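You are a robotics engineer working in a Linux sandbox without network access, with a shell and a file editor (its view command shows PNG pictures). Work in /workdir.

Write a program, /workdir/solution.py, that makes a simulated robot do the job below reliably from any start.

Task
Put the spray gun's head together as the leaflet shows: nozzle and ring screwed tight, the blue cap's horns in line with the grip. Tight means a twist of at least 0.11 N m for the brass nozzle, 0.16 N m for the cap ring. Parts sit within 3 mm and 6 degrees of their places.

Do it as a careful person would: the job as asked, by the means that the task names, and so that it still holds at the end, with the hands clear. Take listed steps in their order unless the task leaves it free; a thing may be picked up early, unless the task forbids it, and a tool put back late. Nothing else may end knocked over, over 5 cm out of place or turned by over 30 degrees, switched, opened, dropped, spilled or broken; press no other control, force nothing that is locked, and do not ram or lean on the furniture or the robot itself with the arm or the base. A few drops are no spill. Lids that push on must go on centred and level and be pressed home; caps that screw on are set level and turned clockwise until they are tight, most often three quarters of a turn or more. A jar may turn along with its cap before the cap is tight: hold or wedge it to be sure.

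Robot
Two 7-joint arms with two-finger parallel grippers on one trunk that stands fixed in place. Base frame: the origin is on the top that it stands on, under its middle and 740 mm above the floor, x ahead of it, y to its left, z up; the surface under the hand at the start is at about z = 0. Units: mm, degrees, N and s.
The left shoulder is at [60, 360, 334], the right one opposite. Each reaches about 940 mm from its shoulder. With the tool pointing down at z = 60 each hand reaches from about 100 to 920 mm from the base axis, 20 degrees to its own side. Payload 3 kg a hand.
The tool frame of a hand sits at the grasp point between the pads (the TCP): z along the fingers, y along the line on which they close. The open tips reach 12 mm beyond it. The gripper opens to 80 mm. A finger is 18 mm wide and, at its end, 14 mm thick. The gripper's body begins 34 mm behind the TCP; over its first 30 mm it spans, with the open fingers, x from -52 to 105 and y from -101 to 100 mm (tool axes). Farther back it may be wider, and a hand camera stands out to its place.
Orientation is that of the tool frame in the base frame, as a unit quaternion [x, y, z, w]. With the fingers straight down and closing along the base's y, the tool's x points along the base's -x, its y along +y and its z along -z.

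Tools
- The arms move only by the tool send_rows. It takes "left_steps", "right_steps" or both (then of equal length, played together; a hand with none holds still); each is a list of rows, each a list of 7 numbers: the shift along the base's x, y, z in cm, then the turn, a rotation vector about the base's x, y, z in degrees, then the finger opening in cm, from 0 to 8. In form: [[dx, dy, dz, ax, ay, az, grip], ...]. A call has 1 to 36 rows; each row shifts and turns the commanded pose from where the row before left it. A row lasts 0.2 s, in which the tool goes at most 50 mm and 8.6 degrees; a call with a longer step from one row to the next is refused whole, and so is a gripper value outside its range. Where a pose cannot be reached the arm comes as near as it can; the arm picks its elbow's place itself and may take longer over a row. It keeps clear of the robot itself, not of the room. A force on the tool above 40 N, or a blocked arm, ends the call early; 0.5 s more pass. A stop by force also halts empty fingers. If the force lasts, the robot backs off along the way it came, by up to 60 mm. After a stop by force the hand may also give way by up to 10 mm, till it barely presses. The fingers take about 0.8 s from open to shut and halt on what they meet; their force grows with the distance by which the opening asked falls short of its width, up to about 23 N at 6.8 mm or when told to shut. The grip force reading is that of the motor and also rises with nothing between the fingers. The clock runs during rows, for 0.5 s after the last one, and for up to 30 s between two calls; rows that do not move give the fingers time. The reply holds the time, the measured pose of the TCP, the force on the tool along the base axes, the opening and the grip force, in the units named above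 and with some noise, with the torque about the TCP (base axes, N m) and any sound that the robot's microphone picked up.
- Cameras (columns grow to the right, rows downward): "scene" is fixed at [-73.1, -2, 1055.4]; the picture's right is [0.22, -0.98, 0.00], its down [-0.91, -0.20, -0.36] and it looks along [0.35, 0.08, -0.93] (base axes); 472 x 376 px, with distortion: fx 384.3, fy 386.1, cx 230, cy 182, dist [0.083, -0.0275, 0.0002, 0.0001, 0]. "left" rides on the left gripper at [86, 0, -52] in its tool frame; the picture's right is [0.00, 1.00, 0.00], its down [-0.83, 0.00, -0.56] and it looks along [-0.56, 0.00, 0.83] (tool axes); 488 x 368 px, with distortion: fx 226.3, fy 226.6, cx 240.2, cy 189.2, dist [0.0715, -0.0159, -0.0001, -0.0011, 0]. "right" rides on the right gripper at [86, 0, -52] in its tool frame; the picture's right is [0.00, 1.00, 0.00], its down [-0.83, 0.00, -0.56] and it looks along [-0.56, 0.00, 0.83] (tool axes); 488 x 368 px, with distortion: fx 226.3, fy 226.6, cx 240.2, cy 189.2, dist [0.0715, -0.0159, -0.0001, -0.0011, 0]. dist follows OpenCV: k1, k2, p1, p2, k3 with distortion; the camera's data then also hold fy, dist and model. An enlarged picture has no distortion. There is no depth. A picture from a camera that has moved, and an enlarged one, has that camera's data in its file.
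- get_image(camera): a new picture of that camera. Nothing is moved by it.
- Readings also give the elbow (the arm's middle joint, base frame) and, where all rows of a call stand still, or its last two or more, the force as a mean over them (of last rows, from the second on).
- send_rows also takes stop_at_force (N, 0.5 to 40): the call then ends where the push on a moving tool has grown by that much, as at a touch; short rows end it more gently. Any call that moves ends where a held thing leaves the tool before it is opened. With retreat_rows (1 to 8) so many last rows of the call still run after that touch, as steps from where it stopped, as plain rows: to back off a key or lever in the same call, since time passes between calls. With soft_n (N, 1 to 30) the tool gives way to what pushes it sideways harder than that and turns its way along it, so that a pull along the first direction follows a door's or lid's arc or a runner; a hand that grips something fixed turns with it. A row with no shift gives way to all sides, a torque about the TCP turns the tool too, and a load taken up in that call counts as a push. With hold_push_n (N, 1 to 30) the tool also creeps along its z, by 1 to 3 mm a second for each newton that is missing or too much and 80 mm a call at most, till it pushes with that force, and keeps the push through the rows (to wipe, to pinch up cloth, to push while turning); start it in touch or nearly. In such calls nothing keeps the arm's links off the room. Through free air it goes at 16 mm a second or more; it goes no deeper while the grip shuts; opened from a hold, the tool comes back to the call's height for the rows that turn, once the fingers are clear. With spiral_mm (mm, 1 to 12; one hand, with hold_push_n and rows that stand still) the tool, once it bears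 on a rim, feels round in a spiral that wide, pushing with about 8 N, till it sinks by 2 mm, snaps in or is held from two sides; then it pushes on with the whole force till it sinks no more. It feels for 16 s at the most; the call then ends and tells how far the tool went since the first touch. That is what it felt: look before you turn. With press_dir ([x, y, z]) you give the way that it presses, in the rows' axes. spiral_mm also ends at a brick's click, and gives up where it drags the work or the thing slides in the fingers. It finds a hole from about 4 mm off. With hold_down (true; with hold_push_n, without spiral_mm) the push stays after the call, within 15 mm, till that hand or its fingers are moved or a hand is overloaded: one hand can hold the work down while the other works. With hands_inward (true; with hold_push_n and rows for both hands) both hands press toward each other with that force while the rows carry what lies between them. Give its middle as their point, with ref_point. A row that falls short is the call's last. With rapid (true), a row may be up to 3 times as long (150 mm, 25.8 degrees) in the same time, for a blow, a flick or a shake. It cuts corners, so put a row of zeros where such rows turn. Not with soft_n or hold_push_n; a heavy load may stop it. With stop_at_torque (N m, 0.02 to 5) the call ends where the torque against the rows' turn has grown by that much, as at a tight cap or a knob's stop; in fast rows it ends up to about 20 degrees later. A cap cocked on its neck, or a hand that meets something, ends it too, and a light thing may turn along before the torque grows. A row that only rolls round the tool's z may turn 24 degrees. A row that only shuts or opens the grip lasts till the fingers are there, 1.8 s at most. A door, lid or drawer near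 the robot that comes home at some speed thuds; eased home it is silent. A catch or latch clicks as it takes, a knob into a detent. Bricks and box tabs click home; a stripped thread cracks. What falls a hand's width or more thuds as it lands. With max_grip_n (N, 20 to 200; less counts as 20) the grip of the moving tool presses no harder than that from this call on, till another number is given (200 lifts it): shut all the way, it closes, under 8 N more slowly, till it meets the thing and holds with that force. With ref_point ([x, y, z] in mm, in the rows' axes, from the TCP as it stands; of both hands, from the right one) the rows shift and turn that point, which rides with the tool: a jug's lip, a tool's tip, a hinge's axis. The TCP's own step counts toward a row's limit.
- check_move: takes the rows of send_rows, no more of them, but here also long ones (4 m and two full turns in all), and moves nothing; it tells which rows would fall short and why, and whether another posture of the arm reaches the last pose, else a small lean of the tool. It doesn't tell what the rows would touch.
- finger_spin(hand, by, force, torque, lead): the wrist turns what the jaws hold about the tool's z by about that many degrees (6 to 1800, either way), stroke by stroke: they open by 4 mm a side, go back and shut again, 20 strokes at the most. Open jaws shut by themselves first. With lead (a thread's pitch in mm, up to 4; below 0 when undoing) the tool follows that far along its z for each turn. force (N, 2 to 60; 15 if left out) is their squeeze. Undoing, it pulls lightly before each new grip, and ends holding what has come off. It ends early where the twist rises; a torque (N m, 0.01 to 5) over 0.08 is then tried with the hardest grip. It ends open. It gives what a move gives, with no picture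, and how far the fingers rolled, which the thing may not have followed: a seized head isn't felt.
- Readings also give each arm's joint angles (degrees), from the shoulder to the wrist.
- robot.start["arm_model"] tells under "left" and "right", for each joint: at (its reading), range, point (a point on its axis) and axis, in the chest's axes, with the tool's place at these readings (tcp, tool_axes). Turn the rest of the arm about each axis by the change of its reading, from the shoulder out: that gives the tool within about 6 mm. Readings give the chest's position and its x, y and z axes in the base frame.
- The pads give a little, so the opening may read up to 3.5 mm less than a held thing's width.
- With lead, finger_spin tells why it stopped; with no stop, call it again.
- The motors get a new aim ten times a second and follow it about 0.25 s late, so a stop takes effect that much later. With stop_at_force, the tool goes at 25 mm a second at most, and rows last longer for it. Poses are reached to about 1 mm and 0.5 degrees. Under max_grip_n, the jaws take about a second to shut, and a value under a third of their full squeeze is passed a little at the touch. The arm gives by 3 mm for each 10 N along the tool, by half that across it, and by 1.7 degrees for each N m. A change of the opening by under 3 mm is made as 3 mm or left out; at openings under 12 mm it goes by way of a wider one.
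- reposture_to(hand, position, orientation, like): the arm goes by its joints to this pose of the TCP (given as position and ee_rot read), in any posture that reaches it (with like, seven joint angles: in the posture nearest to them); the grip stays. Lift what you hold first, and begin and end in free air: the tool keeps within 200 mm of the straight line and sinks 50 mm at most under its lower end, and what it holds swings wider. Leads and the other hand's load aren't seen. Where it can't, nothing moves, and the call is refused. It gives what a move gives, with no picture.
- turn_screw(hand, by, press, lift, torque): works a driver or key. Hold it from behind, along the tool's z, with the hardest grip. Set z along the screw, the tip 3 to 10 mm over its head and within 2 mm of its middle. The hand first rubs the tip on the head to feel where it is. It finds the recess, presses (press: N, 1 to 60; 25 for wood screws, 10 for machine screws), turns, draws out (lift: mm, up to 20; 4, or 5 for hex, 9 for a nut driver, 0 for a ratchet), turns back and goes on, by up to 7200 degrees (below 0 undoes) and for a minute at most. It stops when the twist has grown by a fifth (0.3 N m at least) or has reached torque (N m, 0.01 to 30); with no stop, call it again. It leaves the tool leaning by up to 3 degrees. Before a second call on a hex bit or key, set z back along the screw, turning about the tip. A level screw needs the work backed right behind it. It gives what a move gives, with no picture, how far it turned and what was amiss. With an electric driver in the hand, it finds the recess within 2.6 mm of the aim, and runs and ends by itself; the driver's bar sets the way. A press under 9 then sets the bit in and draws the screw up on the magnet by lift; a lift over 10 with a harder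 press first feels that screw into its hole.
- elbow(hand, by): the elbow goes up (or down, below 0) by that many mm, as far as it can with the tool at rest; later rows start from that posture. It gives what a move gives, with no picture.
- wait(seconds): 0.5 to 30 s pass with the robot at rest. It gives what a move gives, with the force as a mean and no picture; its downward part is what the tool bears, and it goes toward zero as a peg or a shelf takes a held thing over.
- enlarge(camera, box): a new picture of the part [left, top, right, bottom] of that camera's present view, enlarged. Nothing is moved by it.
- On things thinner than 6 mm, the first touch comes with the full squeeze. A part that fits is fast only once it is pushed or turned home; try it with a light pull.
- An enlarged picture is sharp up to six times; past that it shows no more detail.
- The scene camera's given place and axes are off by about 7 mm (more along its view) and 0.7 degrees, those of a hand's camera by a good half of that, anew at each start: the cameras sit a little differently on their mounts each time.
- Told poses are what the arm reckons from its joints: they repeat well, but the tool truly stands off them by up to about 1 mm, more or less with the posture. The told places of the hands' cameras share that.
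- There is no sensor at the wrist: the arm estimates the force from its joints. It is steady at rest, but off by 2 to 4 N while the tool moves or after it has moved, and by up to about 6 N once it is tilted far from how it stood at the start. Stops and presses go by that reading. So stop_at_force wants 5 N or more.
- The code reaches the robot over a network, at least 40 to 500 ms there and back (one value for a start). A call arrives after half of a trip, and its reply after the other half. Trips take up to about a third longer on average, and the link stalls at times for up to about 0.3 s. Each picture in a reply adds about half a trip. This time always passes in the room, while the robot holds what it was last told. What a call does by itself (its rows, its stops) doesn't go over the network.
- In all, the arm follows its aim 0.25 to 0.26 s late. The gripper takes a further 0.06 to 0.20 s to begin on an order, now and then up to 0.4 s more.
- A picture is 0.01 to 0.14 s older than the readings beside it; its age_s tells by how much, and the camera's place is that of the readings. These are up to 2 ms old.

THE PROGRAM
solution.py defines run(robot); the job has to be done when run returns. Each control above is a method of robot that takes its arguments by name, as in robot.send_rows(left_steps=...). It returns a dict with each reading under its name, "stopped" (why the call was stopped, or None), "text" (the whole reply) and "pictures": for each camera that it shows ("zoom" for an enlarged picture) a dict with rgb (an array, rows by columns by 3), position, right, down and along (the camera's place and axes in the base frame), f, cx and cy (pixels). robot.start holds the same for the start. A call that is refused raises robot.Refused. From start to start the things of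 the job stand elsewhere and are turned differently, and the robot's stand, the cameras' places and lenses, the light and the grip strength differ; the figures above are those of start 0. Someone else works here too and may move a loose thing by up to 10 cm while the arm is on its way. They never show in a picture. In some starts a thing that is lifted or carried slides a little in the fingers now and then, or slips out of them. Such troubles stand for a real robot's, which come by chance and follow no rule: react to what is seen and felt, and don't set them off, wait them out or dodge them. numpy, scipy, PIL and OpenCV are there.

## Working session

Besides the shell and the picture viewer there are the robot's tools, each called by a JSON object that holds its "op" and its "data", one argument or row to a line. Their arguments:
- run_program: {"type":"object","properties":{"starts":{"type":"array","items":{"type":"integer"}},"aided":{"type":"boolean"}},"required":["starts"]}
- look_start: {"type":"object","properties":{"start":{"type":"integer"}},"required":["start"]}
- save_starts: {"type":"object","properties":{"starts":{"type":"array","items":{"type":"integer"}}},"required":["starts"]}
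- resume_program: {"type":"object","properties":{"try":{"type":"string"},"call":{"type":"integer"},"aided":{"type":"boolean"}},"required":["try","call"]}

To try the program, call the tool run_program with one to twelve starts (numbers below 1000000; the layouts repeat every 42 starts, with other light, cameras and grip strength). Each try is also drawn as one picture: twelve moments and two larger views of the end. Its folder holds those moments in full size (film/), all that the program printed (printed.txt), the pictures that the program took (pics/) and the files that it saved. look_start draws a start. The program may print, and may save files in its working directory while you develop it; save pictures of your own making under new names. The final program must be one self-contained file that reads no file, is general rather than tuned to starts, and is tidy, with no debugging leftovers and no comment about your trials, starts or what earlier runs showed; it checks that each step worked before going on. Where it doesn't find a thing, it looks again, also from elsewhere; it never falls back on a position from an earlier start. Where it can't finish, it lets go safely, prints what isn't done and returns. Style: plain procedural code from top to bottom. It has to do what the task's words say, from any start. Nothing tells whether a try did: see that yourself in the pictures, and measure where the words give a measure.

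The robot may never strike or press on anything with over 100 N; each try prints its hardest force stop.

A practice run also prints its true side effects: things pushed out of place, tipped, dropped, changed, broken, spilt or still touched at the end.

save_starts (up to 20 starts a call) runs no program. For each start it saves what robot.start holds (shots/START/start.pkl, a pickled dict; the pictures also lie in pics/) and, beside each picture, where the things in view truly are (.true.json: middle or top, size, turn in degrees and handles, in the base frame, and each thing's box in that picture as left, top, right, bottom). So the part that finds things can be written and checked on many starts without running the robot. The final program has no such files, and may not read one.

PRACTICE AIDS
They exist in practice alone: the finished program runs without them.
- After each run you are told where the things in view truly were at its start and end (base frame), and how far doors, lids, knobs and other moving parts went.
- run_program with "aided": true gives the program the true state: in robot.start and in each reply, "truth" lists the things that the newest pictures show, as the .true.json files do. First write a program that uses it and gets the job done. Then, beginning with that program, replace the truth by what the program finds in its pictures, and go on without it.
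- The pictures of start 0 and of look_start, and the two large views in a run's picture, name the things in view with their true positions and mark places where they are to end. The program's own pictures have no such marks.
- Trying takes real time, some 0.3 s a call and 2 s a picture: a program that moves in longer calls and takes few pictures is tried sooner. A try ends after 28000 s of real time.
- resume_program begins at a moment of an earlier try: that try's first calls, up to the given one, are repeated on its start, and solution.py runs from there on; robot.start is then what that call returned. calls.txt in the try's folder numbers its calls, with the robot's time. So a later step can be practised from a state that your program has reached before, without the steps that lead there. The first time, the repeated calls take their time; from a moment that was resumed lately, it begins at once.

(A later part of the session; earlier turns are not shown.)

```bash
cd /workdir && cat lib.py t7.py t8.py t9.py sm.py lg.sh; ls runs; ls runs/028_start18; python3 tab.py
```

```text
import pickle,time,glob,os
for f in sorted(glob.glob('/workdir/src/[a-y]_*.py')): exec(compile(open(f).read(),f,'exec'))
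np.set_printoptions(suppress=True,linewidth=200,precision=2)
from dv import sheet
def told_pose(pic): return np.array(pic['position'],float),Rotation.from_matrix(np.array([pic['right'],pic['down'],pic['along']]).T).as_matrix()
def draw(view,items,s=1,camera=None):
    im=cv2.resize(view.rgb,None,fx=s,fy=s,interpolation=cv2.INTER_CUBIC)
    v=SimpleNamespace(**{**vars(view),'pose':camera or view.pose})
    for shape,pose in items:
        _,px,n=visible_edges(v,shape,pose,0.8)
        for p in (px+.5)*s-.5: cv2.circle(im,tuple(np.int32(p*16)),int(14),(0,255,0),-1,cv2.LINE_AA,4)
    return im
def loadlog(run):
    d=pickle.load(open(sorted(glob.glob(f'/workdir/runs/{run}*'),key=len)[0]+'/log.pkl','rb')); return d['start'],d['log']
def logview(l,mount=None):
    told=told_pose(l['pic']); h=l['camera']
    if h not in HANDS or l['told_mount'] is None: return make_view(l['pic'],told)
    tool=compose(told,inverse(l['told_mount'][h]))
    return make_view(l['pic'],compose(tool,mount or l['mount'][h]),tool,l['state'][h+'_width'])
def resid(items,reach=0.7):
    """per rim: LSQ (dr,dz); per wall: dr"""
    rows={}
    for view,cam,shape,pose in items:
        slopes(view); v=SimpleNamespace(**{**vars(view),'pose':cam})
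        P,px,n=visible_edges(v,shape,pose,0.5); sc=v.focal/np.linalg.norm(pose[0]-cam[0])
        off,q=match_edges(v,px,n,reach*sc)
        r=np.hypot(P[:,0],P[:,1]); er=P*[1,1,0]/r[:,None]
        J=lambda d:np.sum((project(v,pose[0]+(P+0.01*d)@pose[1].T)-px)*n,1)/0.01
        Jr,Jz=J(er),J(EZ)
        for i in range(len(P)):
            k=[j for j,(a,b) in enumerate(shape.rims) if abs(a-r[i])<1e-3 and abs(b-P[i,2])<1e-3]
            if k: key=('rim',*shape.rims[k[0]].round(2).tolist())
            else:
                key=('other',)
                for (r0,z0),(r1,z1) in zip(shape.outline,shape.outline[1:]):
                    if z0<P[i,2]<z1 and abs(r0+(r1-r0)*(P[i,2]-z0)/(z1-z0)-r[i])<1e-2: key=('wall',float(r0),float(z0),float(z1),'lo' if P[i,2]<(z0+z1)/2 else 'hi')
            rows.setdefault(key,[]).append((Jr[i]/sc,Jz[i]/sc,off[i]/sc,q[i]))
    for k,a in sorted(rows.items(),key=str):
        a=np.array(a); A=a[:,:2]*([1,1] if k[0]=='rim' else [1,0]); wq=a[:,3].copy()
        for _ in range(8):
            x=np.linalg.solve((A.T*wq)@A+0.3*np.eye(2),(A.T*wq)@a[:,2]); wq=a[:,3]/(1+((a[:,2]-A@x)/.12)**2)
        print('  ',k,'dr,dz',x,'n',len(a),'q %.2f'%a[:,3].mean(),'inl %.2f'%wq.mean())
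def loadw(run,n):
    d=pickle.load(open(sorted(glob.glob(f'/workdir/runs/{run}*'),key=len)[0]+'/log.pkl','rb'))
    w=SimpleNamespace(robot=None,**pickle.loads(d['snaps'][n]))
    for p in w.lens.values(): p['rgb']=np.zeros(p['size'],np.uint8)
    if not hasattr(w,'reading'): w.reading=[l for l in d['log'] if l['n']<=n][-1]['state']
    return w
from lib import *
import sys
for run,n,name in (('026_start3',170,'ring'),('026_start7',172,'cap')):
    w=loadw(run,n)
    opts=plan_pick(w,name,w.parts[name])
    seen=[]
    for o in opts:
        if any(o.hand==p.hand and np.abs(o.joints-p.joints).max()<25 for p in seen): continue
        seen.append(o)
        room,own=own_slack(w,o.hand,o.joints[None])
        print(o.hand,o.joints.round(),'cost %.1f grip %.1f'%(o.cost,o.grip.cost),'rest',o.rest,'room,own',room.round(),own.round(),'partner',[partner_slack(w,o.hand,o.joints[None],r).round()[0] for r in REST_POSTURES])
        if len(seen)>9: break
    print([ (h,min([o.cost for o in opts if o.hand==h]+[99])) for h in HANDS])
w=loadw('026_start7',172)
arm=w.arms['right']; m=joint_motions(arm,np.array([[-75.,-12,4,123,-2,69,-35],[-68,-25,-2,130,-1,75,-39]])); b=link_balls(arm,m)
lamp=w.board[0]*[1,1,0]+[-25,-850,405],turn(EZ*-36)@turn(EY*-10)
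print((box_distance(local(b[...,:3],lamp),(0,-850,0),(380,0,900))-b[...,3]).min(-1))
from lib import *
import lib,sys
def firstsnap(run,n):
    d=pickle.load(open(f'/workdir/runs/{run}/log.pkl','rb')); k=max(k for k in d['snaps'] if k<=n); return loadw(run,k)
if __name__=='__main__':
  for run,n,name in (('028_start18',49,'nozzle'),('028_start24',65,'nozzle'),('028_start41',57,'nozzle'),('028_start21',10,'seal')):
    w=firstsnap(run,n-1)
    if name not in w.parts: w=firstsnap(run,n-25)
    pose=w.parts[name]; print('==',run,middle_of(name,pose),'axis',pose[1][:,2],'rel gun',local(middle_of(name,pose),w.gun),'beside',beside_board(w,middle_of(name,pose)).round(1))
    for seating in (True,False):
        st=[]
        for tool,origins,rotation,costs,width in grip_families(name,pose,seating):
            positions=pose[0]-origins@tool.T; widths=(width-1,width+8)
            gap=tip_gap(w,positions,tool,widths); cost=np.where(gap>1,costs,np.inf); k=cost.argmin()
            if not np.isfinite(cost[k]): st.append((99,gap.max(),0,0,0,0,0,0,0,width)); continue
            way = positions[k] + np.array([0 * EZ, -tool[:, 2] * STAND_OFF / 2, -tool[:, 2] * STAND_OFF, EZ * 25, EZ * STAND_OFF]); R=np.tile(tool,(5,1,1))
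            body=place_balls(HAND_BALLS,way,R); f=place_balls(np.vstack([finger_balls(x) for x in widths]),way,R)
            st.append((cost[k],gap[k],ground_gap(w,body).min()-4,gun_gap(w,body).min()-6,room_gap(w,body).min()-6,parts_gap(w,body,name).min()-3,gun_gap(w,f).min()-3,room_gap(w,f).min()-4,parts_gap(w,f,name).min()-2,width))
        st=np.array(st); ok=st[st[:,0]<99] if len(st) else st
        print(seating,len(st),len(ok),'maxgap',st[:,1].max() if len(st) else None,'grips',len(find_grips(w,name,pose,seating)))
        if len(ok): print(ok[np.argsort(-ok[:,2:9].min(1))][:3].round(1))
from t8 import *
w=firstsnap('028_start21',60); name='seal'
if name not in w.parts: w=firstsnap('028_start21',11)
d=pickle.load(open(f'/workdir/runs/028_start21/log.pkl','rb')); print(sorted(d['snaps'])[:5])
w=loadw('028_start21',sorted(d['snaps'])[1]); print(w.parts.keys())
for l in d['log']:
    if l['parts'] and 'seal' in l['parts']: w.parts=l['parts']; break
pose=w.parts[name]; print(middle_of(name,pose),pose[1][:,2],beside_board(w,middle_of(name,pose)))
for seating in (True,False):
    g=find_grips(w,name,pose,seating); print(seating,len(g))
    for x in g[:5]: print(round(x.cost,1),x.pose[0],x.pose[1][:,2],x.pose[1][:,1],x.held[0])
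    for h in HANDS:
        if g:
            j,o,c=postures(w,h,[x.pose for x in g[:40]]); 
            if len(j):
                room,own=own_slack(w,h,j); ps=np.max([partner_slack(w,h,j,r) for r in REST_POSTURES],0); k=np.argsort(-np.minimum(np.minimum(room,own),ps))[:3]
                print(h,len(j),np.c_[room,own,ps,c,o][k].round(), j[k[0]].round())
import sys,glob,re
for d in sorted(glob.glob(f'/workdir/runs/{sys.argv[1]}_*'),key=lambda s:int(s.split('start')[-1])):
    try: L=open(d+'/dbg.txt').read().split('\n')
    except FileNotFoundError: L=open(d+'/printed.txt').read().split('\n')
    out=[];n=''
    for l in L:
        m=re.match(r'\s+\[(\d+)\]',l)
        if m: n=m.group(1)
        if l.startswith('GRIP'): p=l.split(); out.append(p[1][:3]+p[2][0].upper()+('' if p[3]=='True' else '*'))
        elif 'Beginning' in l or l.startswith('Stopping'): out.append(f'<{n} '+l.replace('. Beginning again.','')+'>')
        elif l.startswith('   refused'): out.append(f'({n} '+re.sub(r'\s+',' ',l.strip()).replace('.','')+')')
        elif l.startswith('NO ROUTE'): out.append(f'({n} NOROUTE)')
        elif l.startswith('HORN'): out.append('h%.1f'%float(l.split()[1]))
        elif 'leant' in l or 'blocked' in l or 'passed its limit' in l: out.append(f'!!{n}')
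        elif m and re.search(r'sound|heard|thud|crack|click|slid|left the',l): out.append(f'[{n} '+l[l.index(' q[')+30:][:110]+']')
        elif 'finger ' in l and 'rolled' in l: out.append('s'+re.search(r"rolled: ([-\d]+)",l).group(1)+('t' if 'twist at' in l else ''))
        elif 'spiral' in l: out.append('@')
        elif l.startswith('The head is'): out.append('OK')
        elif 'Error' in l: out.append(l)
    print(d.split('_start')[-1]+':',' '.join(out))
#!/bin/bash
# lg.sh run from-pattern to-pattern : condensed log
sed -n "/${2:-.}/,/${3:-ZZZ}/p" runs/$1/dbg.txt | sed -E 's/ q\[[^]]*\]//; s/ T\[[^,]*,[^,]*,/ Tz[/; s/stop_at_force/saf/; s/ +/ /g; s/send_r //; s/'"'"'//g' | cut -c1-${W:-190}
002_start1
005_start0
006_start0
007_start0
008_start0
009_start0
010_start0
011_start0
012_start0
013_start0
014_start0
015_start0
016_start0
017_start0
018_start0
018_start1
018_start10
018_start11
018_start2
018_start3
018_start4
018_start5
018_start6
018_start7
018_start8
018_start9
019_start1
019_start18
019_start2
019_start21
019_start24
019_start30
019_start31
019_start33
019_start35
019_start39
019_start41
019_start7
020_start1
020_start18
020_start19
020_start2
020_start21
020_start24
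020_start30
020_start33
020_start35
020_start4
020_start41
020_start7
021_start0
021_start1
021_start3
021_start7
022_start3
023_start0
023_start1
023_start3
023_start7
024_start1
025_start1
026_start0
026_start1
026_start3
026_start7
027_start0
027_start1
027_start3
027_start7
028_start18
028_start19
028_start2
028_start21
028_start24
028_start33
028_start41
028_start7
calls.txt
dbg.txt
film
film.png
log.pkl
pics
printed.txt
solution.py
['nozzle seal', 'air baffle', 'air cap', 'brass nozzle', 'cap ring', 'spray gun leaflet', 'spray gun', 'spray gun work board']
 0 |seal 126,202 y111 t0 z0-9 |baff 347,354 y-132 t0 z9-18 |cap 349,-98 y-94 t0 z9-45 |nozz 257,-148 y-125 t90 z9-28 |ring 121,-20 y41 t0 z0-21 |leaf 537,7 y-94 t0 z0-265 
 1 |seal 162,167 y-140 t0 z0-9 |baff 227,272 y-13 t0 z9-18 |cap 360,-210 y84 t0 z9-45 |nozz 204,-85 y95 t85 z0-21 |ring 394,-293 y-145 t17 z-3-35 |leaf 588,-115 y-91 t0 z0-265 |gun 310,13 y-90 t0 z9-176 
 2 |baff 276,334 y-31 t32 z-3-28 |cap 150,-254 y-1 t0 z0-36 |nozz 316,-118 y134 t90 z9-28 |ring 348,-259 y174 t0 z0-21 |leaf 537,93 y-93 t0 z0-265 
 3 |baff 340,246 y-116 t0 z9-18 |cap 152,-29 y26 t23 z-2-48 |nozz 240,-252 y55 t90 z0-19 |ring 292,-244 y93 t15 z0-33 |leaf 529,87 y-87 t0 z0-265 |gun 260,63 y-90 t0 z9-176 |boar 280,50 y-90 t0 z0-9 
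 4 |seal 202,281 y-33 t0 z0-9 |baff 212,57 y-158 t35 z-3-28 |cap 306,-129 y154 t0 z9-45 |nozz 187,-138 y-133 t90 z-4-23 |ring 404,43 y152 t0 z9-30 |leaf 569,40 y-93 t0 z0-265 |gun 310,113 y-90 t0 z9-176 
 5 |seal 253,224 y139 t0 z9-18 |baff 371,278 y126 t0 z9-18 |cap 196,25 y30 t0 z0-36 |nozz 413,-215 y-18 t90 z9-28 |ring 225,-171 y-48 t0 z9-30 |leaf 598,20 y-94 t0 z0-265 
 6 |seal 130,151 y45 t0 z9-18 |baff 232,285 y-129 t27 z-3-26 |cap 362,75 y-17 t19 z-1-46 |nozz 321,-102 y-16 t90 z9-28 |ring 209,-188 y121 t0 z9-30 |leaf 502,2 y-89 t0 z0-265 
 7 |seal 252,217 y-79 t0 z9-18 |baff 289,297 y-144 t0 z0-9 |cap 303,-318 y170 t96 z-8-36 |nozz 231,-99 y4 t90 z9-28 |ring 456,76 y37 t17 z-2-36 |leaf 613,-56 y-93 t0 z0-265 |gun 310,13 y-90 t0 z9-176 |boar 330,0 y-90 t0 z0-9 
 8 |seal 162,140 y-144 t0 z0-9 |baff 427,127 y-72 t0 z9-18 |cap 216,-222 y98 t0 z9-45 |nozz 314,-178 y-45 t90 z9-28 |ring 398,-253 y-43 t0 z9-30 |leaf 567,51 y-88 t0 z0-265 
 9 |seal 235,168 y-86 t0 z9-18 |baff 420,254 y-97 t0 z9-18 |cap 316,-308 y-142 t0 z0-36 |nozz 268,-224 y14 t90 z9-28 |ring 404,-90 y-151 t0 z9-30 |leaf 576,-69 y-92 t0 z0-265 |gun 310,13 y-90 t0 z9-176 
10 |seal 155,150 y9 t0 z0-9 |baff 420,25 y-42 t0 z9-18 |cap 196,-56 y-37 t17 z-2-46 |nozz 309,-186 y-77 t90 z9-28 |ring 303,-259 y99 t0 z9-30 |leaf 604,-65 y-90 t0 z0-265 |gun 310,13 y-90 t0 z9-176 |boar 330,0 y-90 t0 z0-9 
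11 |seal 177,175 y-100 t0 z9-18 |baff 217,237 y-29 t25 z-2-24 |cap 293,-215 y88 t0 z9-45 |nozz 343,-347 y138 t90 z0-19 |ring 217,-303 y95 t0 z9-30 |leaf 536,3 y-96 t0 z0-265 |gun 260,-37 y-90 t0 z9-176 
12 |baff 382,276 y174 t0 z9-18 |cap 202,67 y86 t24 z0-46 |ring 216,-75 y45 t0 z9-30 |leaf 575,-58 y-88 t0 z0-265 |gun 310,13 y-90 t0 z9-176 |boar 330,0 y-90 t0 z0-9 
13 |seal 253,175 y-4 t0 z9-18 |baff 363,308 y-99 t0 z0-9 |cap 403,-135 y61 t0 z9-45 |nozz 218,-50 y-123 t90 z9-28 |ring 263,-292 y20 t16 z-1-35 |leaf 602,12 y-93 t0 z0-265 
14 |baff 227,151 y-20 t0 z9-18 |cap 230,-256 y73 t0 z9-45 |nozz 358,-311 y135 t90 z9-28 |ring 410,-50 y-121 t0 z9-30 |leaf 573,-110 y-94 t0 z0-265 |gun 310,-87 y-90 t0 z9-176 
15 |seal 232,176 y-45 t0 z9-18 |baff 223,248 y-150 t0 z9-18 |cap 225,-41 y-77 t0 z9-45 |nozz 330,-207 y136 t90 z9-28 |ring 271,-307 y-1 t0 z0-21 |leaf 588,-35 y-83 t0 z0-265 |gun 310,13 y-90 t0 z9-176 
16 |seal 85,193 y112 t0 z0-9 |baff 375,406 y-29 t0 z0-9 |cap 259,-130 y152 t0 z9-45 |nozz 219,175 y-19 t90 z9-28 |ring 302,-62 y-161 t0 z9-30 |leaf 617,164 y-92 t0 z0-265 |gun 310,113 y-90 t0 z9-176 |boar 330,100 y-90 t0 z0-9 
17 |seal 174,192 y-175 t0 z9-18 |baff 279,216 y-112 t0 z9-18 |cap 330,-165 y-20 t0 z9-45 |nozz 235,-161 y-151 t90 z9-28 |ring 148,-43 y-14 t14 z-1-33 |leaf 532,-53 y-87 t0 z0-265 
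18 |seal 219,158 y-177 t0 z9-18 |baff 234,268 y-107 t0 z9-18 |cap 481,123 y77 t96 z-8-36 |nozz 400,101 y166 t90 z9-28 |ring 257,-265 y13 t0 z9-30 |leaf 610,-43 y-87 t0 z0-265 |gun 310,13 y-90 t0 z9-176 |boar 330,0 y-90 t0 z0-9 
19 |seal 139,44 y74 t0 z0-9 |baff 419,3 y94 t0 z9-18 |cap 417,55 y109 t0 z9-45 |nozz 167,31 y-176 t90 z-3-22 |ring 334,-349 y90 t13 z0-31 |leaf 600,-98 y-86 t0 z0-265 
20 |seal 171,152 y144 t0 z0-9 |baff 228,235 y-110 t0 z9-18 |cap 225,-184 y-54 t0 z9-45 |nozz 224,-271 y-160 t90 z9-28 |ring 302,-298 y-157 t14 z-1-33 |leaf 571,50 y-88 t0 z0-265 |gun 310,13 y-90 t0 z9-176 |boar 330,0 y-90 t0 z0-9 
21 |seal 209,330 y-164 t45 z-1-21 |baff 286,393 y7 t0 z9-18 |cap 196,-100 y-84 t0 z0-36 |nozz 199,-32 y127 t90 z0-19 |ring 379,-15 y-143 t0 z9-30 |leaf 595,161 y-86 t0 z0-265 |gun 310,163 y-90 t0 z9-176 |boar 330,150 y-90 t0 z0-9 
22 |seal 141,135 y-104 t0 z0-9 |baff 448,137 y-87 t34 z0-26 |cap 414,-103 y-110 t0 z9-45 |nozz 212,-51 y-89 t90 z9-28 |ring 403,-242 y77 t0 z9-30 |leaf 604,4 y-83 t0 z0-265 |gun 310,13 y-90 t0 z9-176 
23 |seal 229,202 y-112 t0 z9-18 |baff 254,286 y-66 t25 z-2-24 |cap 397,-310 y-99 t0 z0-36 |nozz 206,57 y19 t90 z0-19 |ring 418,92 y-81 t0 z9-30 |leaf 620,41 y-92 t0 z0-265 
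24 |seal 157,-198 y91 t35 z0-18 |baff 221,-64 y-117 t26 z-2-25 |cap 364,-541 y34 t0 z9-45 |nozz 346,-309 y-155 t90 z9-28 |ring 282,-642 y18 t16 z-1-34 |leaf 561,-347 y-89 t0 z0-265 |gun 260,-337 y-90 t0 z9-176 |boar 280,-350 y-90 t0 z0-9 
25 |baff 209,266 y-27 t26 z-2-25 |cap 335,-176 y99 t0 z9-45 |ring 418,-55 y-165 t0 z9-30 |leaf 570,-29 y-89 t0 z0-265 |gun 310,13 y-90 t0 z9-176 |boar 330,0 y-90 t0 z0-9 
26 |seal 226,265 y-84 t0 z9-18 |baff 376,312 y37 t0 z9-18 |cap 371,-80 y-144 t0 z9-45 |nozz 157,-193 y142 t87 z-1-22 |ring 169,-40 y-21 t0 z9-30 |leaf 546,6 y-93 t0 z0-265 |gun 260,63 y-90 t0 z9-176 
27 |seal 284,287 y-95 t0 z9-18 |baff 418,262 y117 t0 z9-18 |cap 197,118 y104 t17 z-1-45 |nozz 196,187 y-44 t90 z0-19 |ring 283,-156 y36 t0 z9-30 |leaf 580,51 y-93 t0 z0-265 |gun 310,113 y-90 t0 z9-176 |boar 330,100 y-90 t0 z0-9 
28 |seal 195,143 y-70 t0 z0-9 |baff 351,324 y113 t0 z9-18 |cap 405,135 y33 t0 z9-45 |nozz 203,16 y172 t90 z0-19 |ring 399,-235 y160 t23 z-2-39 |leaf 580,23 y-87 t0 z0-265 |gun 310,63 y-90 t0 z9-176 |boar 330,50 y-90 t0 z0-9 
29 |seal 75,189 y-156 t0 z0-9 |baff 258,231 y0 t0 z9-18 |cap 383,171 y-51 t0 z9-45 |nozz 164,-209 y-113 t90 z9-28 |ring 292,-153 y61 t0 z9-30 |leaf 539,95 y-86 t0 z0-265 |gun 260,63 y-90 t0 z9-176 |boar 280,50 y-90 t0 z0-9 
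30 |seal 191,217 y-21 t180 z0-9 |baff 442,241 y-155 t0 z9-18 |cap 262,-237 y-150 t0 z9-45 |nozz 202,-274 y-15 t90 z-4-23 |ring 331,-285 y-167 t22 z-1-38 |leaf 606,-51 y-91 t0 z0-265 |gun 310,13 y-90 t0 z9-176 |boar 330,0 y-90 t0 z0-9 
31 |seal 159,213 y27 t43 z-2-21 |baff 155,77 y-36 t21 z-2-22 |cap 257,-208 y-25 t0 z9-45 |nozz 198,-148 y35 t90 z9-28 |ring 219,-274 y116 t0 z9-30 |leaf 531,-11 y-85 t0 z0-265 |gun 260,13 y-90 t0 z9-176 
32 |baff 209,165 y141 t25 z-3-25 |cap 384,-134 y175 t0 z9-45 |nozz 333,-93 y24 t90 z9-28 |ring 202,14 y-134 t16 z-2-35 |leaf 588,39 y-95 t0 z0-265 
33 |seal 206,198 y-90 t90 z-4-22 |baff 301,374 y48 t0 z9-18 |cap 255,-53 y97 t0 z9-45 |nozz 233,16 y-115 t90 z9-28 |ring 221,-157 y-128 t0 z9-30 |leaf 607,47 y-87 t0 z0-265 |gun 310,113 y-90 t0 z9-176 
34 |seal 219,201 y129 t0 z9-18 |baff 320,371 y167 t0 z9-18 |cap 327,-66 y-74 t0 z9-45 |nozz 260,-43 y-119 t90 z9-28 |ring 198,-82 y-175 t14 z0-32 |leaf 608,95 y-95 t0 z0-265 |gun 310,113 y-90 t0 z9-176 
35 |seal 136,156 y-4 t0 z0-9 |baff 453,103 y31 t23 z-2-23 |cap 211,-281 y58 t24 z-2-48 |nozz 409,-300 y69 t90 z0-19 |ring 351,-274 y-23 t0 z9-30 |leaf 607,16 y-92 t0 z0-265 |gun 310,13 y-90 t0 z9-176 
36 |seal 223,198 y-132 t0 z9-18 |baff 376,188 y-54 t0 z9-18 |cap 383,-254 y12 t0 z9-45 |nozz 288,-283 y-2 t90 z9-28 |ring 220,-270 y177 t19 z-3-37 |leaf 593,-77 y-88 t0 z0-265 |gun 310,13 y-90 t0 z9-176 |boar 330,0 y-90 t0 z0-9 
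37 |seal 121,138 y-75 t0 z0-9 |baff 224,-104 y165 t0 z9-18 |cap 198,19 y118 t18 z-2-46 |nozz 251,-205 y-25 t90 z9-28 |ring 453,30 y81 t19 z-1-36 |leaf 598,-109 y-88 t0 z0-265 |gun 310,-37 y-90 t0 z9-176 
38 |seal 133,157 y-129 t0 z0-9 |baff 253,358 y-3 t0 z0-9 |cap 397,-148 y-77 t0 z9-45 |nozz 230,-49 y45 t90 z9-28 |ring 219,-197 y47 t0 z9-30 |leaf 567,-14 y-89 t0 z0-265 |gun 310,63 y-90 t0 z9-176 |boar 330,50 y-90 t0 z0-9 
39 |baff 373,36 y-161 t0 z9-18 |cap 225,-254 y-35 t0 z9-45 |nozz 182,-144 y144 t90 z9-28 |ring 366,-266 y-45 t0 z9-30 |leaf 557,-103 y-94 t0 z0-265 |gun 260,13 y-90 t0 z9-176 
40 |seal 178,204 y-92 t0 z0-9 |baff 410,10 y-136 t0 z9-18 |cap 417,-95 y-38 t0 z9-45 |nozz 198,-72 y124 t90 z0-19 |ring 222,-169 y-3 t0 z9-30 |leaf 592,45 y-82 t0 z0-265 |gun 310,63 y-90 t0 z9-176 
41 |seal 27,161 y-86 t0 z0-9 |baff 305,114 y167 t0 z9-18 |cap 318,-250 y-136 t0 z9-45 |nozz 299,-104 y-165 t90 z9-28 |ring 109,-74 y-65 t21 z-2-38 |leaf 486,-134 y-91 t0 z0-265 |gun 210,13 y-90 t0 z9-176 
42 |seal 126,202 y111 t0 z0-9 |baff 347,354 y-132 t0 z9-18 |cap 349,-98 y-94 t0 z9-45 |nozz 257,-148 y-125 t90 z9-28 |ring 121,-20 y41 t0 z0-21 |leaf 537,7 y-94 t0 z0-265 
43 |seal 162,167 y-140 t0 z0-9 |baff 227,272 y-13 t0 z9-18 |cap 360,-210 y84 t0 z9-45 |nozz 204,-85 y95 t85 z0-21 |ring 394,-292 y-145 t17 z-3-35 |leaf 588,-115 y-91 t0 z0-265 
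44 |seal 126,217 y-78 t0 z0-9 |baff 276,334 y-31 t32 z-3-28 |cap 150,-254 y-1 t0 z0-36 |nozz 316,-118 y134 t90 z9-28 |ring 348,-259 y174 t0 z0-21 |leaf 537,93 y-93 t0 z0-265 
45 |seal 153,203 y72 t0 z0-9 |baff 340,246 y-116 t0 z9-18 |cap 152,-29 y26 t23 z-2-48 |nozz 240,-252 y55 t90 z0-19 |ring 292,-244 y93 t15 z0-33 |leaf 529,87 y-87 t0 z0-265 
```

```bash
cd /workdir && python3 t8.py; ls runs/028_start18/pics | head -30; ls runs/028_start41/pics | head -20
```

```text
== 028_start18 [400.25  99.43  18.45] axis [0.23 0.97 0.02] rel gun [  90.05  103.58 -129.91] beside -45.7
True 0 0 maxgap None grips 0
False 132 76 maxgap 3.21262419664804 grips 0
[[ 2.4  1.  12.6 -6.6 17.5 14.1 29.  70.6 26.  19.2]
 [14.3  1.2 26.5 -7.3 18.4 14.5 28.2 71.5 27.6 19.2]
 [ 5.9  1.2 25.3 -7.7 15.5 11.7 29.7 69.7 24.6 19.2]]
== 028_start24 [ 345.6  -309.36   18.15] axis [-0.42  0.91 -0.01] rel gun [  87.66   46.38 -130.49] beside -48.9
True 0 0 maxgap None grips 0
False 132 68 maxgap 2.843880388004367 grips 0
[[ 16.7   1.1  34.   -1.   12.4 119.9  25.9  88.3 173.6  24. ]
 [ 16.3   1.7  33.8  -8.   34.3 113.2  28.5  85.7 171.2  24. ]
 [ 16.7   1.1  28.6 -16.8  60.7 107.8  10.9  85.  168.7  24. ]]
== 028_start41 [ 298.58 -103.71   18.41] axis [-0.27  0.96  0.  ] rel gun [  88.28  -98.3  -129.89] beside -44.9
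True 0 0 maxgap None grips 0
False 132 76 maxgap 3.137637116864937 grips 0
[[14.4  1.  21.7 -3.6 -4.9 37.1 22.  50.8 79.1 19.2]
 [14.3  1.1 26.6 -6.5 -3.1 41.8 21.7 51.5 84.1 19.2]
 [14.4  1.2 16.9  1.1 -7.1 29.9 23.5 49.8 72.3 19.2]]
000_left.json
000_left.png
000_right.json
000_right.png
000_scene.json
000_scene.png
002_left.json
002_left.png
003_right.json
003_right.png
004_zoom.json
004_zoom.png
005_zoom.json
005_zoom.png
006_zoom.json
006_zoom.png
007_zoom.json
007_zoom.png
011_right.json
011_right.png
012_zoom.json
012_zoom.png
013_zoom.json
013_zoom.png
014_zoom.json
014_zoom.png
016_zoom.json
016_zoom.png
017_zoom.json
017_zoom.png
000_left.json
000_left.png
000_right.json
000_right.png
000_scene.json
000_scene.png
002_left.json
002_left.png
003_right.json
003_right.png
004_zoom.json
004_zoom.png
005_zoom.json
005_zoom.png
006_zoom.json
006_zoom.png
007_zoom.json
007_zoom.png
012_right.json
012_right.pngTraceback (most recent call last):
  File "/workdir/t8.py", line 7, in <module>
    w=firstsnap(run,n-1)
  File "/workdir/t8.py", line 4, in firstsnap
    d=pickle.load(open(f'/workdir/runs/{run}/log.pkl','rb')); k=max(k for k in d['snaps'] if k<=n); return loadw(run,k)
                                                                ~~~^^^^^^^^^^^^^^^^^^^^^^^^^^^^^^^
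ValueError: max() iterable argument is empty
```

```bash
cd /workdir && python3 - <<'E'
import cv2,numpy as np
ims=[cv2.imread(p) for p in ('runs/028_start18/pics/011_right.png','runs/028_start41/pics/012_right.png','runs/028_start18/pics/000_scene.png','runs/028_start41/pics/000_scene.png')]
ims=[cv2.resize(i,(732,552),interpolation=cv2.INTER_CUBIC) for i in ims]
cv2.imwrite('/tmp/a.png',np.vstack([np.hstack(ims[:2]),np.hstack(ims[2:])]))
E
ls runs/028_start18/film | head -20
```

```text
00_0s.png
01_21s.png
02_39s.png
03_61s.png
04_86s.png
05_124s.png
06_157s.png
07_192s.png
08_228s.png
09_284s.png
10_342s.png
11_382s.png
```

View /tmp/a.png

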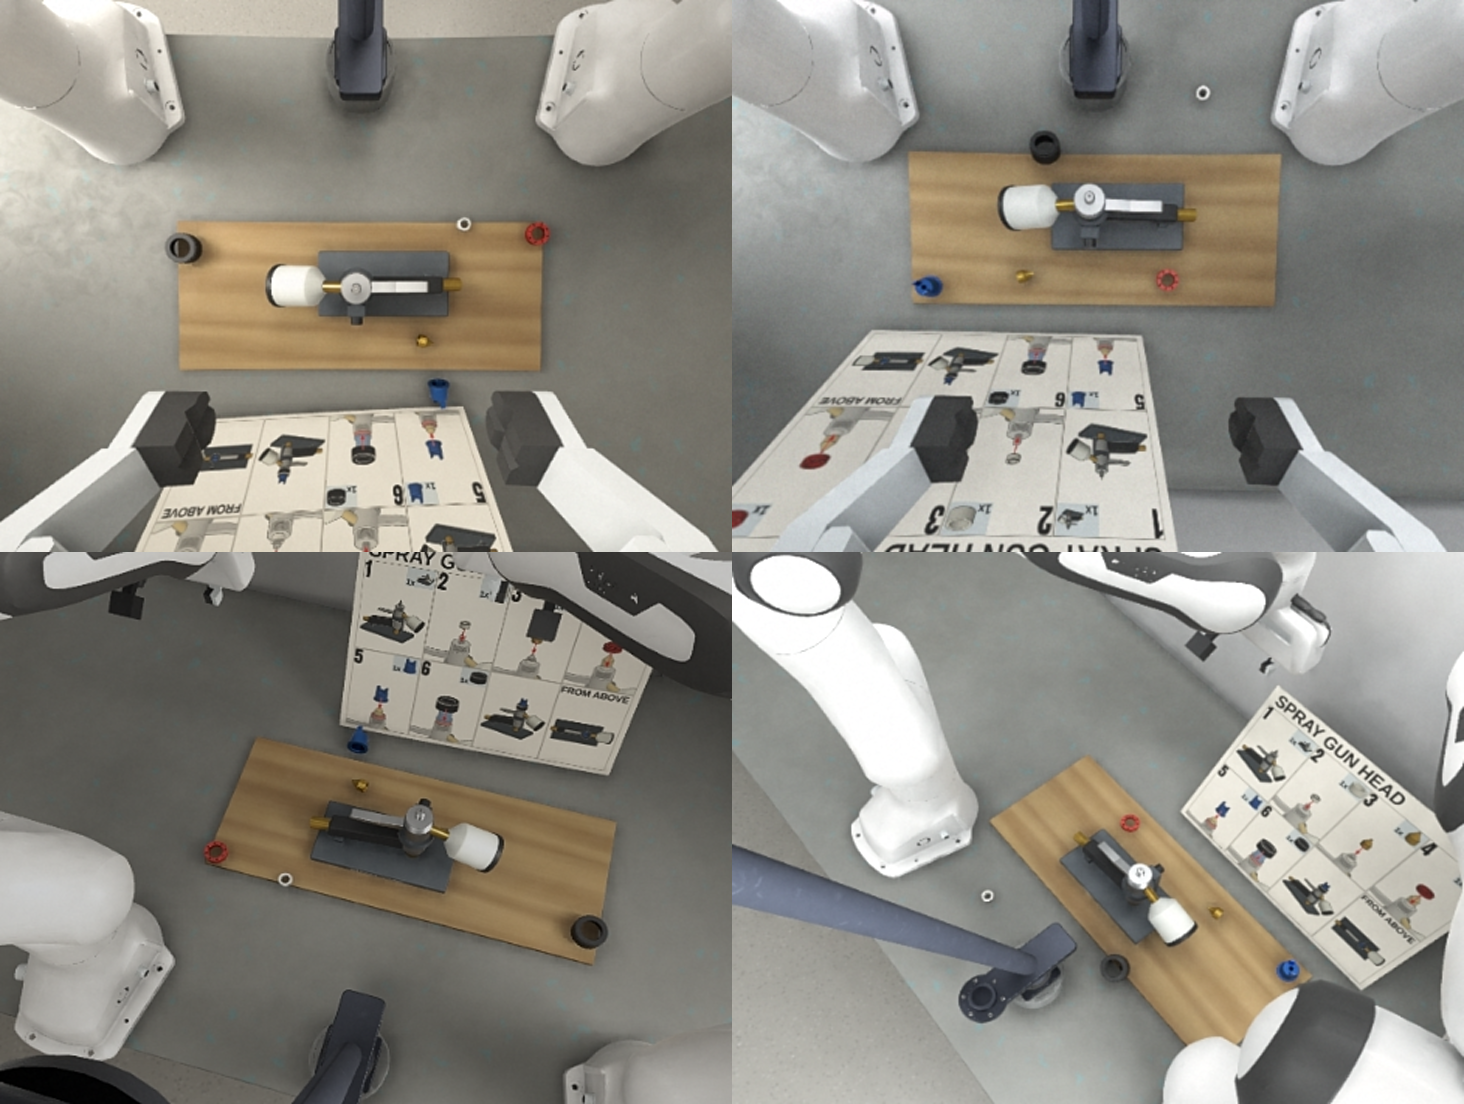

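```bash
cd /workdir && python3 t9.py; grep -v '^  \[' runs/028_start21/dbg.txt | head -40
```

```text
   recognise seal [210.9 329.7   9.9] 44 [72. 79. 99.]
   recognise nozzle [199.6 -32.2   9. ] 90 [ 72.  90. 100.]
   recognise baffle [287.3 392.5  12.4] 1 [82. 73. 99.]
   recognise cap [ 195.9 -100.3   18. ] 0 [ 77.  93. 100.]
   recognise ring [379.  -15.3  21.7] 1 [76. 91. 99.]
SNAP 19 8.4
The seal: no hand gets at it. Beginning again.
SNAP 19 8.4
   recognise seal [ -74.2 -116.2    9.6] 97 [47.  6. 48.]
   recognise seal [ 224.3 -115.4   18.6] 48 [49.  0.  0.]
   recognise seal [ 234.7 -142.1    9.8] 52 [8. 0. 7.]
   recognise nozzle [199.6 -32.2   9.7] 89 [76. 89. 99.]
   recognise baffle [287.1 392.   13.5] 1 [78. 69. 99.]
   recognise cap [ 195.7 -100.9   17.9] 0 [ 73.  77. 100.]
   recognise ring [378.8 -15.7  21.1] 1 [ 74.  83. 100.]
   recognise seal [-60.9  47.7   9.4] 89 [ 9.  0. 18.]
   recognise seal [-55.5  84.3  10. ] 125 [64.  0.  9.]
   recognise seal [-62.3  36.4   9.5] 92 [14.  0.  0.]
   recognise nozzle [200.  -32.7   9.1] 90 [74. 94. 99.]
   recognise baffle [287.5 392.1  12.4] 1 [82. 73. 99.]
   recognise cap [ 196.5 -100.7   17.9] 0 [ 78.  94. 100.]
   recognise ring [379.4 -16.   20.6] 1 [75. 90. 99.]
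   recognise seal [-62.1 142.8   9.4] 93 [10.  0. 37.]
   recognise seal [-61.7 171.6   9.4] 86 [9. 0. 5.]
   recognise seal [-62.7 137.9   9.3] 90 [ 6.  0. 34.]
   recognise nozzle [366.9 197.3  23.9] 54 [16. 63. 37.]
   recognise nozzle [370.7 206.3  20.5] 81 [17. 64. 48.]
   recognise nozzle [369.6 189.5  23.5] 20 [19. 60. 44.]
   recognise baffle [287.3 392.6  15.3] 7 [60. 64. 98.]
   recognise ring [517.1 363.8  22.6] 94 [53. 53. 57.]
   recognise seal [-60.  -45.8   9.3] 91 [ 6.  0. 68.]
   recognise seal [-60.2 100.    9.2] 89 [9. 0. 4.]
   recognise seal [-68.7 -31.2   9.5] 97 [ 8.  0. 57.]
   recognise nozzle [200.9 -32.3   9.9] 89 [69. 93. 99.]
   recognise cap [ 197.3 -100.3   17.9] 0 [83. 94. 99.]
   recognise ring [380.2 -15.9  20.8] 2 [75. 97. 99.]
   recognise seal [211.9 330.8   9.8] 44 [71. 75. 99.]
   recognise nozzle [200.5 -30.6   9.6] 89 [ 70.  81. 100.]
   recognise baffle [287.7 393.   12.2] 2 [73. 69. 99.]
   recognise ring [379.6 -15.5  19.9] 1 [83. 98. 98.]Traceback (most recent call last):
  File "/workdir/t9.py", line 3, in <module>
    if name not in w.parts: w=firstsnap('028_start21',11)
                              ~~~~~~~~~^^^^^^^^^^^^^^^^^^
  File "/workdir/t8.py", line 4, in firstsnap
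    d=pickle.load(open(f'/workdir/runs/{run}/log.pkl','rb')); k=max(k for k in d['snaps'] if k<=n); return loadw(run,k)
                                                                ~~~^^^^^^^^^^^^^^^^^^^^^^^^^^^^^^^
ValueError: max() iterable argument is empty
```

```bash
cd /workdir && python3 sm.py 028; W=230 ./lg.sh 028_start24 'SNAP 6' | sed -n 1,110p
```

```text
2: seaR @ nozL* nozL* nozL* nozL [133 dq14 stopped (left hand): the held thing left the tool; the commanded pose is now the measured one ['stopped (] <134 The nozzle: it has slipped out of the fingers> nozL s1100t s1t bafR* bafR @ capL* capL h-0.1 rinL s1050t s2t h-0.5 OK
7: seaR @ nozL* nozL* nozL s-720 s-720 s-720 s1077t s32t bafR @ capL* <178 The cap: the fingers did not get round it> !!180 capR* capR h0.1 rinR s970 s87t s1t h-0.8 OK
18: seaR @ <49 The nozzle: no hand gets at it> s-210 <64 The nozzle: it is no longer on the head> s-120 <79 The nozzle: it is no longer on the head> s-150 <94 The nozzle: it is no longer on the head> s-180 <110 The nozzle: it is no longer on the head> <119 The nozzle: no hand gets at it> <125 The nozzle: no hand gets at it> <131 The nozzle: no hand gets at it> <137 The nozzle: no hand gets at it> <143 The nozzle: no hand gets at it> <149 The nozzle: no hand gets at it> <155 The nozzle: no hand gets at it> <161 The nozzle: no hand gets at it> <167 The nozzle: no hand gets at it> <173 The nozzle: no hand gets at it> <179 The nozzle: no hand gets at it> <179 Stopping: the nozzle could not be put on. Not done: nozzle, baffle, cap, ring.>
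19: <21 The seal: it is not where it was seen> seaR nozR* nozR* nozR s970 s111t s22t bafL @ capL @ h7.1 h0.9 rinL <179 The ring: the fingers did not get round it> rinL <186 The ring: the fingers did not get round it> rinL <194 The ring: the fingers did not get round it> rinL <202 The ring: the fingers did not get round it> rinL <211 The ring: the fingers did not get round it> rinR s1066t s1t h-0.2 OK
21: <11 The seal: no hand gets at it> <59 The seal: no hand gets at it> <103 The seal: no hand gets at it> <146 The seal: no hand gets at it> <189 The seal: no hand gets at it> <204 The seal: no hand gets at it> <250 The seal: no hand gets at it> <293 The seal: no hand gets at it> <336 The seal: no hand gets at it> <379 The seal: no hand gets at it> <422 The seal: no hand gets at it> <437 The seal: no hand gets at it> <483 The seal: no hand gets at it> <526 The seal: no hand gets at it> <569 The seal: no hand gets at it> <612 The seal: no hand gets at it> <612 Stopping: the seal could not be put on. Not done: seal, nozzle, baffle, cap, ring.>
24: seaL* seaL @ <65 The nozzle: no hand gets at it> <75 The nozzle: no hand gets at it> <91 The nozzle: it is not where it was seen> <104 The nozzle: it is not where it was seen> <116 The nozzle: it is not where it was seen> !!119 <132 The nozzle: it is not where it was seen> <135 The nozzle: no hand gets at it> <141 The nozzle: no hand gets at it> <147 The nozzle: no hand gets at it> <153 The nozzle: no hand gets at it> <169 The nozzle: it is not where it was seen> <182 The nozzle: it is not where it was seen> <195 The nozzle: it is not where it was seen> <208 The nozzle: it is not where it was seen> <221 The nozzle: it is not where it was seen> <227 The nozzle: no hand gets at it> <227 Stopping: the nozzle could not be put on. Not done: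 nozzle, baffle, cap, ring.>
33: seaR* seaR @ nozR* nozR @ s1082t s2t bafR* bafR @ capL* capL h0.5 rinL @ s970 s111t s1t h-2.7 OK
41: seaR* seaR @ <57 The nozzle: no hand gets at it> <65 The nozzle: no hand gets at it> <71 The nozzle: no hand gets at it> <77 The nozzle: no hand gets at it> <83 The nozzle: no hand gets at it> <89 The nozzle: no hand gets at it> <95 The nozzle: no hand gets at it> <101 The nozzle: no hand gets at it> <107 The nozzle: no hand gets at it> <113 The nozzle: no hand gets at it> <119 The nozzle: no hand gets at it> <125 The nozzle: no hand gets at it> <131 The nozzle: no hand gets at it> <137 The nozzle: no hand gets at it> <143 The nozzle: no hand gets at it> <149 The nozzle: no hand gets at it> <149 Stopping: the nozzle could not be put on. Not done: nozzle, baffle, cap, ring.>
SNAP 64 131.2
 [65] 132.8 l p[260.5, -354.9, 197.6] F[0.9, 0.2, -0.9] Tz[ 0.23] w28.3/0.0 
 head [ 258.2 -356. 148.7] [0.1 0. 0. ] 0.71
 on gun seal [ 0.3 -0.4 0.7] [-1.6 1. 0. ] 0.56
SNAP 66 132.8
The nozzle: no hand gets at it. Beginning again.
 [67] 139.4 l {saf: 20} p[260.9, -355.1, 221.0] F[-0.7, -1.0, -1.6] Tz[ 0.06] w28.3/0.0 
SNAP 67 139.4
 [68] 140.7 l p[258.2, -356.1, 196.9] F[0.7, 0.7, -0.6] Tz[ 0.29] w28.3/0.0 
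 head [ 258.3 -355.8 148.7] [0.1 0.2 0. ] 0.67
 on gun nozzle [-0. -0.2 8.9] [-0.1 0.2 -0. ] 0.21
 [70] 144.2 repost l p[258.4, -355.5, 227.7] F[-0.6, -0.5, -1.2] Tz[ 0.14] w28.3/0.2 dq2 
 [71] 145.7 l p[258.2, -355.9, 197.6] F[0.1, 0.5, -1.2] Tz[ 0.21] w28.3/0.0 
 head [ 258.4 -356. 148.9] [ 0.1 -0.2 0.2] 0.7
 on gun nozzle [ 1.2 -0.6 5.4] [ 1.5 13.5 0.5] 0.31
 [73] 151.3 repost l p[590.1, 182.5, 395.4] F[0.2, -1.0, -1.0] Tz[ 0.24] w28.3/0.0 dq4 
 [74] 154.6 repost l p[300.0, 560.8, 457.1] F[-0.5, 0.3, -0.5] Tz[ 0.15] w28.3/0.1 dq0 
 [75] 156.8 repost r p[356.1, -333.0, 357.8] F[-0.2, 0.7, 0.8] Tz[ 0.01] w80.0/0.0 dq1 
 recognise nozzle [ 345.6 -309.3 18. ] 91 [ 62. 91. 100.]
 recognise baffle [219.6 -62.8 9.4] 25 [ 85. 90. 100.]
 recognise cap [ 363.6 -540.7 26.9] 0 [ 76. 88. 100.]
 recognise ring [ 281.7 -642.9 15.7] 15 [ 78. 100. 90.]
The nozzle: no hand gets at it. Beginning again.
SNAP 80 156.8
 [81] 173.5 repost r p[355.8, -332.9, 357.7] F[0.7, 0.8, 0.4] Tz[ 0.02] w80.0/0.0 dq1 
 recognise nozzle [ 345.6 -309.3 18.1] 91 [65. 90. 99.]
 recognise baffle [219.6 -63. 9.4] 26 [ 83. 90. 100.]
 recognise cap [ 363.6 -540.7 27. ] 0 [ 76. 87. 100.]
 recognise ring [ 281.6 -643.2 15.3] 15 [77. 99. 90.]
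 [87] 189.8 repost r p[299.4, -561.1, 457.0] F[-0.7, 1.3, 1.0] Tz[ -0.03] w80.0/0.1 dq1 
 [88] 192.3 l p[299.1, 561.7, 457.1] F[-0.1, 0.6, -1.0] Tz[ 0.28] w38.4/0.1 
 [89] 195.7 repost l p[522.4, 304.3, 405.2] F[-0.5, 0.0, 0.0] Tz[ 0.0] w38.4/0.0 dq0 
 [90] 198.6 repost l p[449.0, -100.0, 281.2] F[0.4, 0.0, -0.1] Tz[ 0.19] w38.4/0.1 dq2 
 [91] 201.5 repost l p[358.6, -301.6, 73.1] F[-0.8, -0.7, -0.1] Tz[ 0.09] w38.4/0.2 dq3 
 recognise nozzle [ 345. -310.2 18.4] 90 [71. 0. 0.]
The nozzle: it is not where it was seen. Beginning again.
SNAP 92 201.5
 [93] 205.4 repost l p[358.5, -301.5, 179.4] F[-0.7, -0.6, -1.1] Tz[ 0.19] w38.4/0.1 dq1 
 [94] 208.7 repost l p[592.8, 226.8, 400.4] F[0.1, -0.3, 0.5] Tz[ 0.1] w38.4/0.0 dq5 
 [95] 211.2 repost l p[298.9, 560.3, 456.8] F[1.5, 0.8, -0.8] Tz[ 0.03] w38.4/0.1 dq1 
 [96] 213.8 repost r p[356.0, -332.7, 357.8] F[-0.8, 0.4, -0.4] Tz[ 0.0] w80.0/0.1 dq0 
 recognise nozzle [ 345.7 -309.4 18.2] 91 [64. 91. 99.]
 recognise baffle [219.8 -63.1 9.5] 26 [ 83. 90. 100.]
 recognise cap [ 363.5 -540.8 27. ] 0 [ 76. 87. 100.]
 recognise ring [ 281.5 -643. 15.7] 15 [ 75. 100. 89.]
 [102] 229.5 r p[355.9, -333.2, 357.8] F[-0.8, 0.1, -0.5] Tz[ 0.0] w38.4/0.1 
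 [103] 232.9 repost r p[391.3, -341.7, 194.4] F[-1.1, 2.6, -0.5] Tz[ 0.09] w38.4/0.1 dq2 
 [104] 236.2 repost r p[359.3, -302.3, 73.1] F[-0.8, 1.5, -0.3] Tz[ -0.01] w38.4/0.0 dq2 
 recognise nozzle [ 347.1 -309.8 19.5] 92 [64. 0. 0.]
The nozzle: it is not where it was seen. Beginning again.
SNAP 105 236.2
 [106] 241.2 repost r p[391.3, -340.7, 195.1] F[-0.1, 0.5, 1.1] Tz[ 0.03] w38.4/0.1 dq0 
 [107] 244.5 repost r p[355.5, -333.7, 358.2] F[-1.5, 1.9, 0.2] Tz[ 0.07] w38.4/0.1 dq1 
 recognise nozzle [ 345.7 -309.5 17.9] 91 [64. 91. 99.]
 recognise baffle [219.9 -63.3 9.4] 26 [ 85. 90. 100.]
 recognise cap [ 363.6 -540.9 26.8] 0 [ 76. 87. 100.]
 recognise ring [ 281.7 -643.1 15.6] 15 [ 78. 100. 90.]
 [113] 260.8 repost r p[299.4, -561.3, 457.3] F[-2.2, 1.3, 0.7] Tz[ -0.16] w38.4/0.1 dq1 
 [114] 264.2 repost l p[522.4, 303.9, 405.6] F[0.4, -0.4, -1.4] Tz[ 0.22] w38.4/0.1 dq0 
 [115] 266.5 repost l p[448.1, -101.5, 282.1] F[1.3, 0.0, -0.3] Tz[ 0.06] w38.4/0.0 dq2 
 [116] 268.7 repost l p[359.0, -302.5, 73.1] F[1.1, 0.1, -0.8] Tz[ 0.17] w38.4/0.0 dq3 
 recognise nozzle [ 344.8 -310.3 18.4] 90 [71. 0. 0.]
The nozzle: it is not where it was seen. Beginning again.
SNAP 117 268.7
 [118] 272.7 repost l p[359.9, -302.3, 179.2] F[0.1, 0.0, 0.1] Tz[ 0.22] w38.4/0.1 dq1 
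 [119] 275.0 repost l p[596.4, 149.9, 381.0] F[0.9, -5.7, -5.2] Tz[ 0.24] w38.4/0.1 dq8 stopped (left hand): the force on the tool passed its limit at 49 N (the readings are from after the stop); the commanded pose is now the meas
 [120] 278.5 repost l p[360.6, -301.9, 179.5] F[-0.5, -0.2, -1.2] Tz[ 0.02] w38.4/0.0 dq1 [stops so far: 1, the hardest at 49 N]
 [121] 282.4 l {saf: 20} p[360.2, -301.6, 229.6] F[0.4, 0.8, -1.2] Tz[ 0.09] w38.4/0.1 [stops so far: 1, the hardest at 49 N]
 [122] 286.2 repost l p[591.8, 14.5, 547.2] F[-0.4, 0.4, -0.7] Tz[ 0.21] w38.4/0.0 dq8 [stops so far: 1, the hardest at 49 N]
 [123] 288.2 repost l p[534.9, 360.0, 512.2] F[0.0, 0.2, -0.6] Tz[ 0.08] w38.4/0.0 dq1 [stops so far: 1, the hardest at 49 N]
 [124] 290.2 repost l p[299.1, 560.5, 457.2] F[1.6, -0.4, -0.8] Tz[ 0.4] w38.4/0.0 dq1 [stops so far: 1, the hardest at 49 N]
 [125] 292.7 repost r p[355.5, -333.2, 357.8] F[-0.2, 1.0, 1.0] Tz[ 0.04] w38.4/0.0 dq1 [stops so far: 1, the hardest at 49 N]
 recognise nozzle [ 345.5 -309.6 18. ] 91 [ 64. 90. 100.]
 recognise baffle [219.7 -63.4 9.4] 26 [ 83. 90. 100.]
 recognise cap [ 363.3 -540.9 26.9] 0 [ 76. 87. 100.]
 recognise ring [ 281.4 -643.5 15.2] 15 [ 77. 100. 90.]
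 [131] 309.4 repost r p[391.2, -342.0, 194.8] F[-1.4, 1.1, 0.7] Tz[ 0.15] w38.4/0.0 dq2 [stops so far: 1, the hardest at 49 N]
 [132] 312.7 repost r p[357.8, -302.7, 72.8] F[0.3, 0.1, 0.9] Tz[ 0.15] w38.4/0.1 dq1 [stops so far: 1, the hardest at 49 N]
 recognise nozzle [ 346.4 -309.8 18.8] 90 [64. 0. 0.]
The nozzle: it is not where it was seen. Beginning again.
SNAP 133 312.7
 [134] 317.6 repost r p[391.1, -341.6, 194.6] F[-0.3, 1.6, -0.1] Tz[ -0.08] w38.4/0.1 dq1 [stops so far: 1, the hardest at 49 N]
 [135] 320.9 repost r p[355.7, -333.9, 357.7] F[-0.9, 0.5, 0.3] Tz[ 0.02] w38.4/0.1 dq0 [stops so far: 1, the hardest at 49 N]
 recognise nozzle [ 345.7 -309.3 18.1] 91 [ 63. 91. 100.]
 recognise baffle [219.9 -63.2 9.5] 26 [ 84. 90. 100.]
 recognise cap [ 363.6 -540.7 26.9] 0 [ 76. 87. 100.]
 recognise ring [ 281.6 -643.4 15. ] 15 [ 77. 100. 89.]
The nozzle: no hand gets at it. Beginning again.
SNAP 140 320.9
 [141] 335.4 repost r p[355.7, -333.7, 357.7] F[-0.8, 0.6, 0.2] Tz[ 0.02] w38.4/0.0 dq0 [stops so far: 1, the hardest at 49 N]
 recognise nozzle [ 345.7 -309.4 18.2] 91 [ 63. 91. 100.]
 recognise baffle [219.9 -63.2 9.5] 26 [ 83. 90. 100.]
 recognise cap [ 363.6 -540.7 26.9] 0 [ 76. 87. 100.]
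 recognise ring [ 281.5 -643.3 15.2] 15 [ 76. 100. 89.]
The nozzle: no hand gets at it. Beginning again.
SNAP 146 335.4
 [147] 350.2 repost r p[355.7, -333.7, 357.7] F[-0.9, 0.6, 0.2] Tz[ 0.01] w38.4/0.0 dq0 [stops so far: 1, the hardest at 49 N]
 recognise nozzle [ 345.7 -309.3 18.2] 91 [ 62. 90. 100.]
 recognise baffle [219.9 -63.1 9.5] 26 [ 84. 90. 100.]
 recognise cap [ 363.6 -540.7 27. ] 0 [ 75. 87. 100.]
 recognise ring [ 281.5 -643.3 15.2] 15 [ 76. 100. 89.]
The nozzle: no hand gets at it. Beginning again.
SNAP 152 350.2
 [153] 365.1 repost r p[355.7, -333.7, 357.7] F[-1.0, 0.6, 0.3] Tz[ 0.02] w38.4/0.1 dq0 [stops so far: 1, the hardest at 49 N]
 recognise nozzle [ 345.8 -309.4 18.2] 91 [ 63. 91. 100.]
 recognise baffle [219.9 -63.1 9.4] 26 [ 83. 90. 100.]
 recognise cap [ 363.6 -540.7 27. ] 0 [ 77. 87. 100.]
 recognise ring [ 281.5 -643.3 15.2] 15 [ 74. 100. 89.]
The nozzle: no hand gets at it. Beginning again.
SNAP 158 365.1
```

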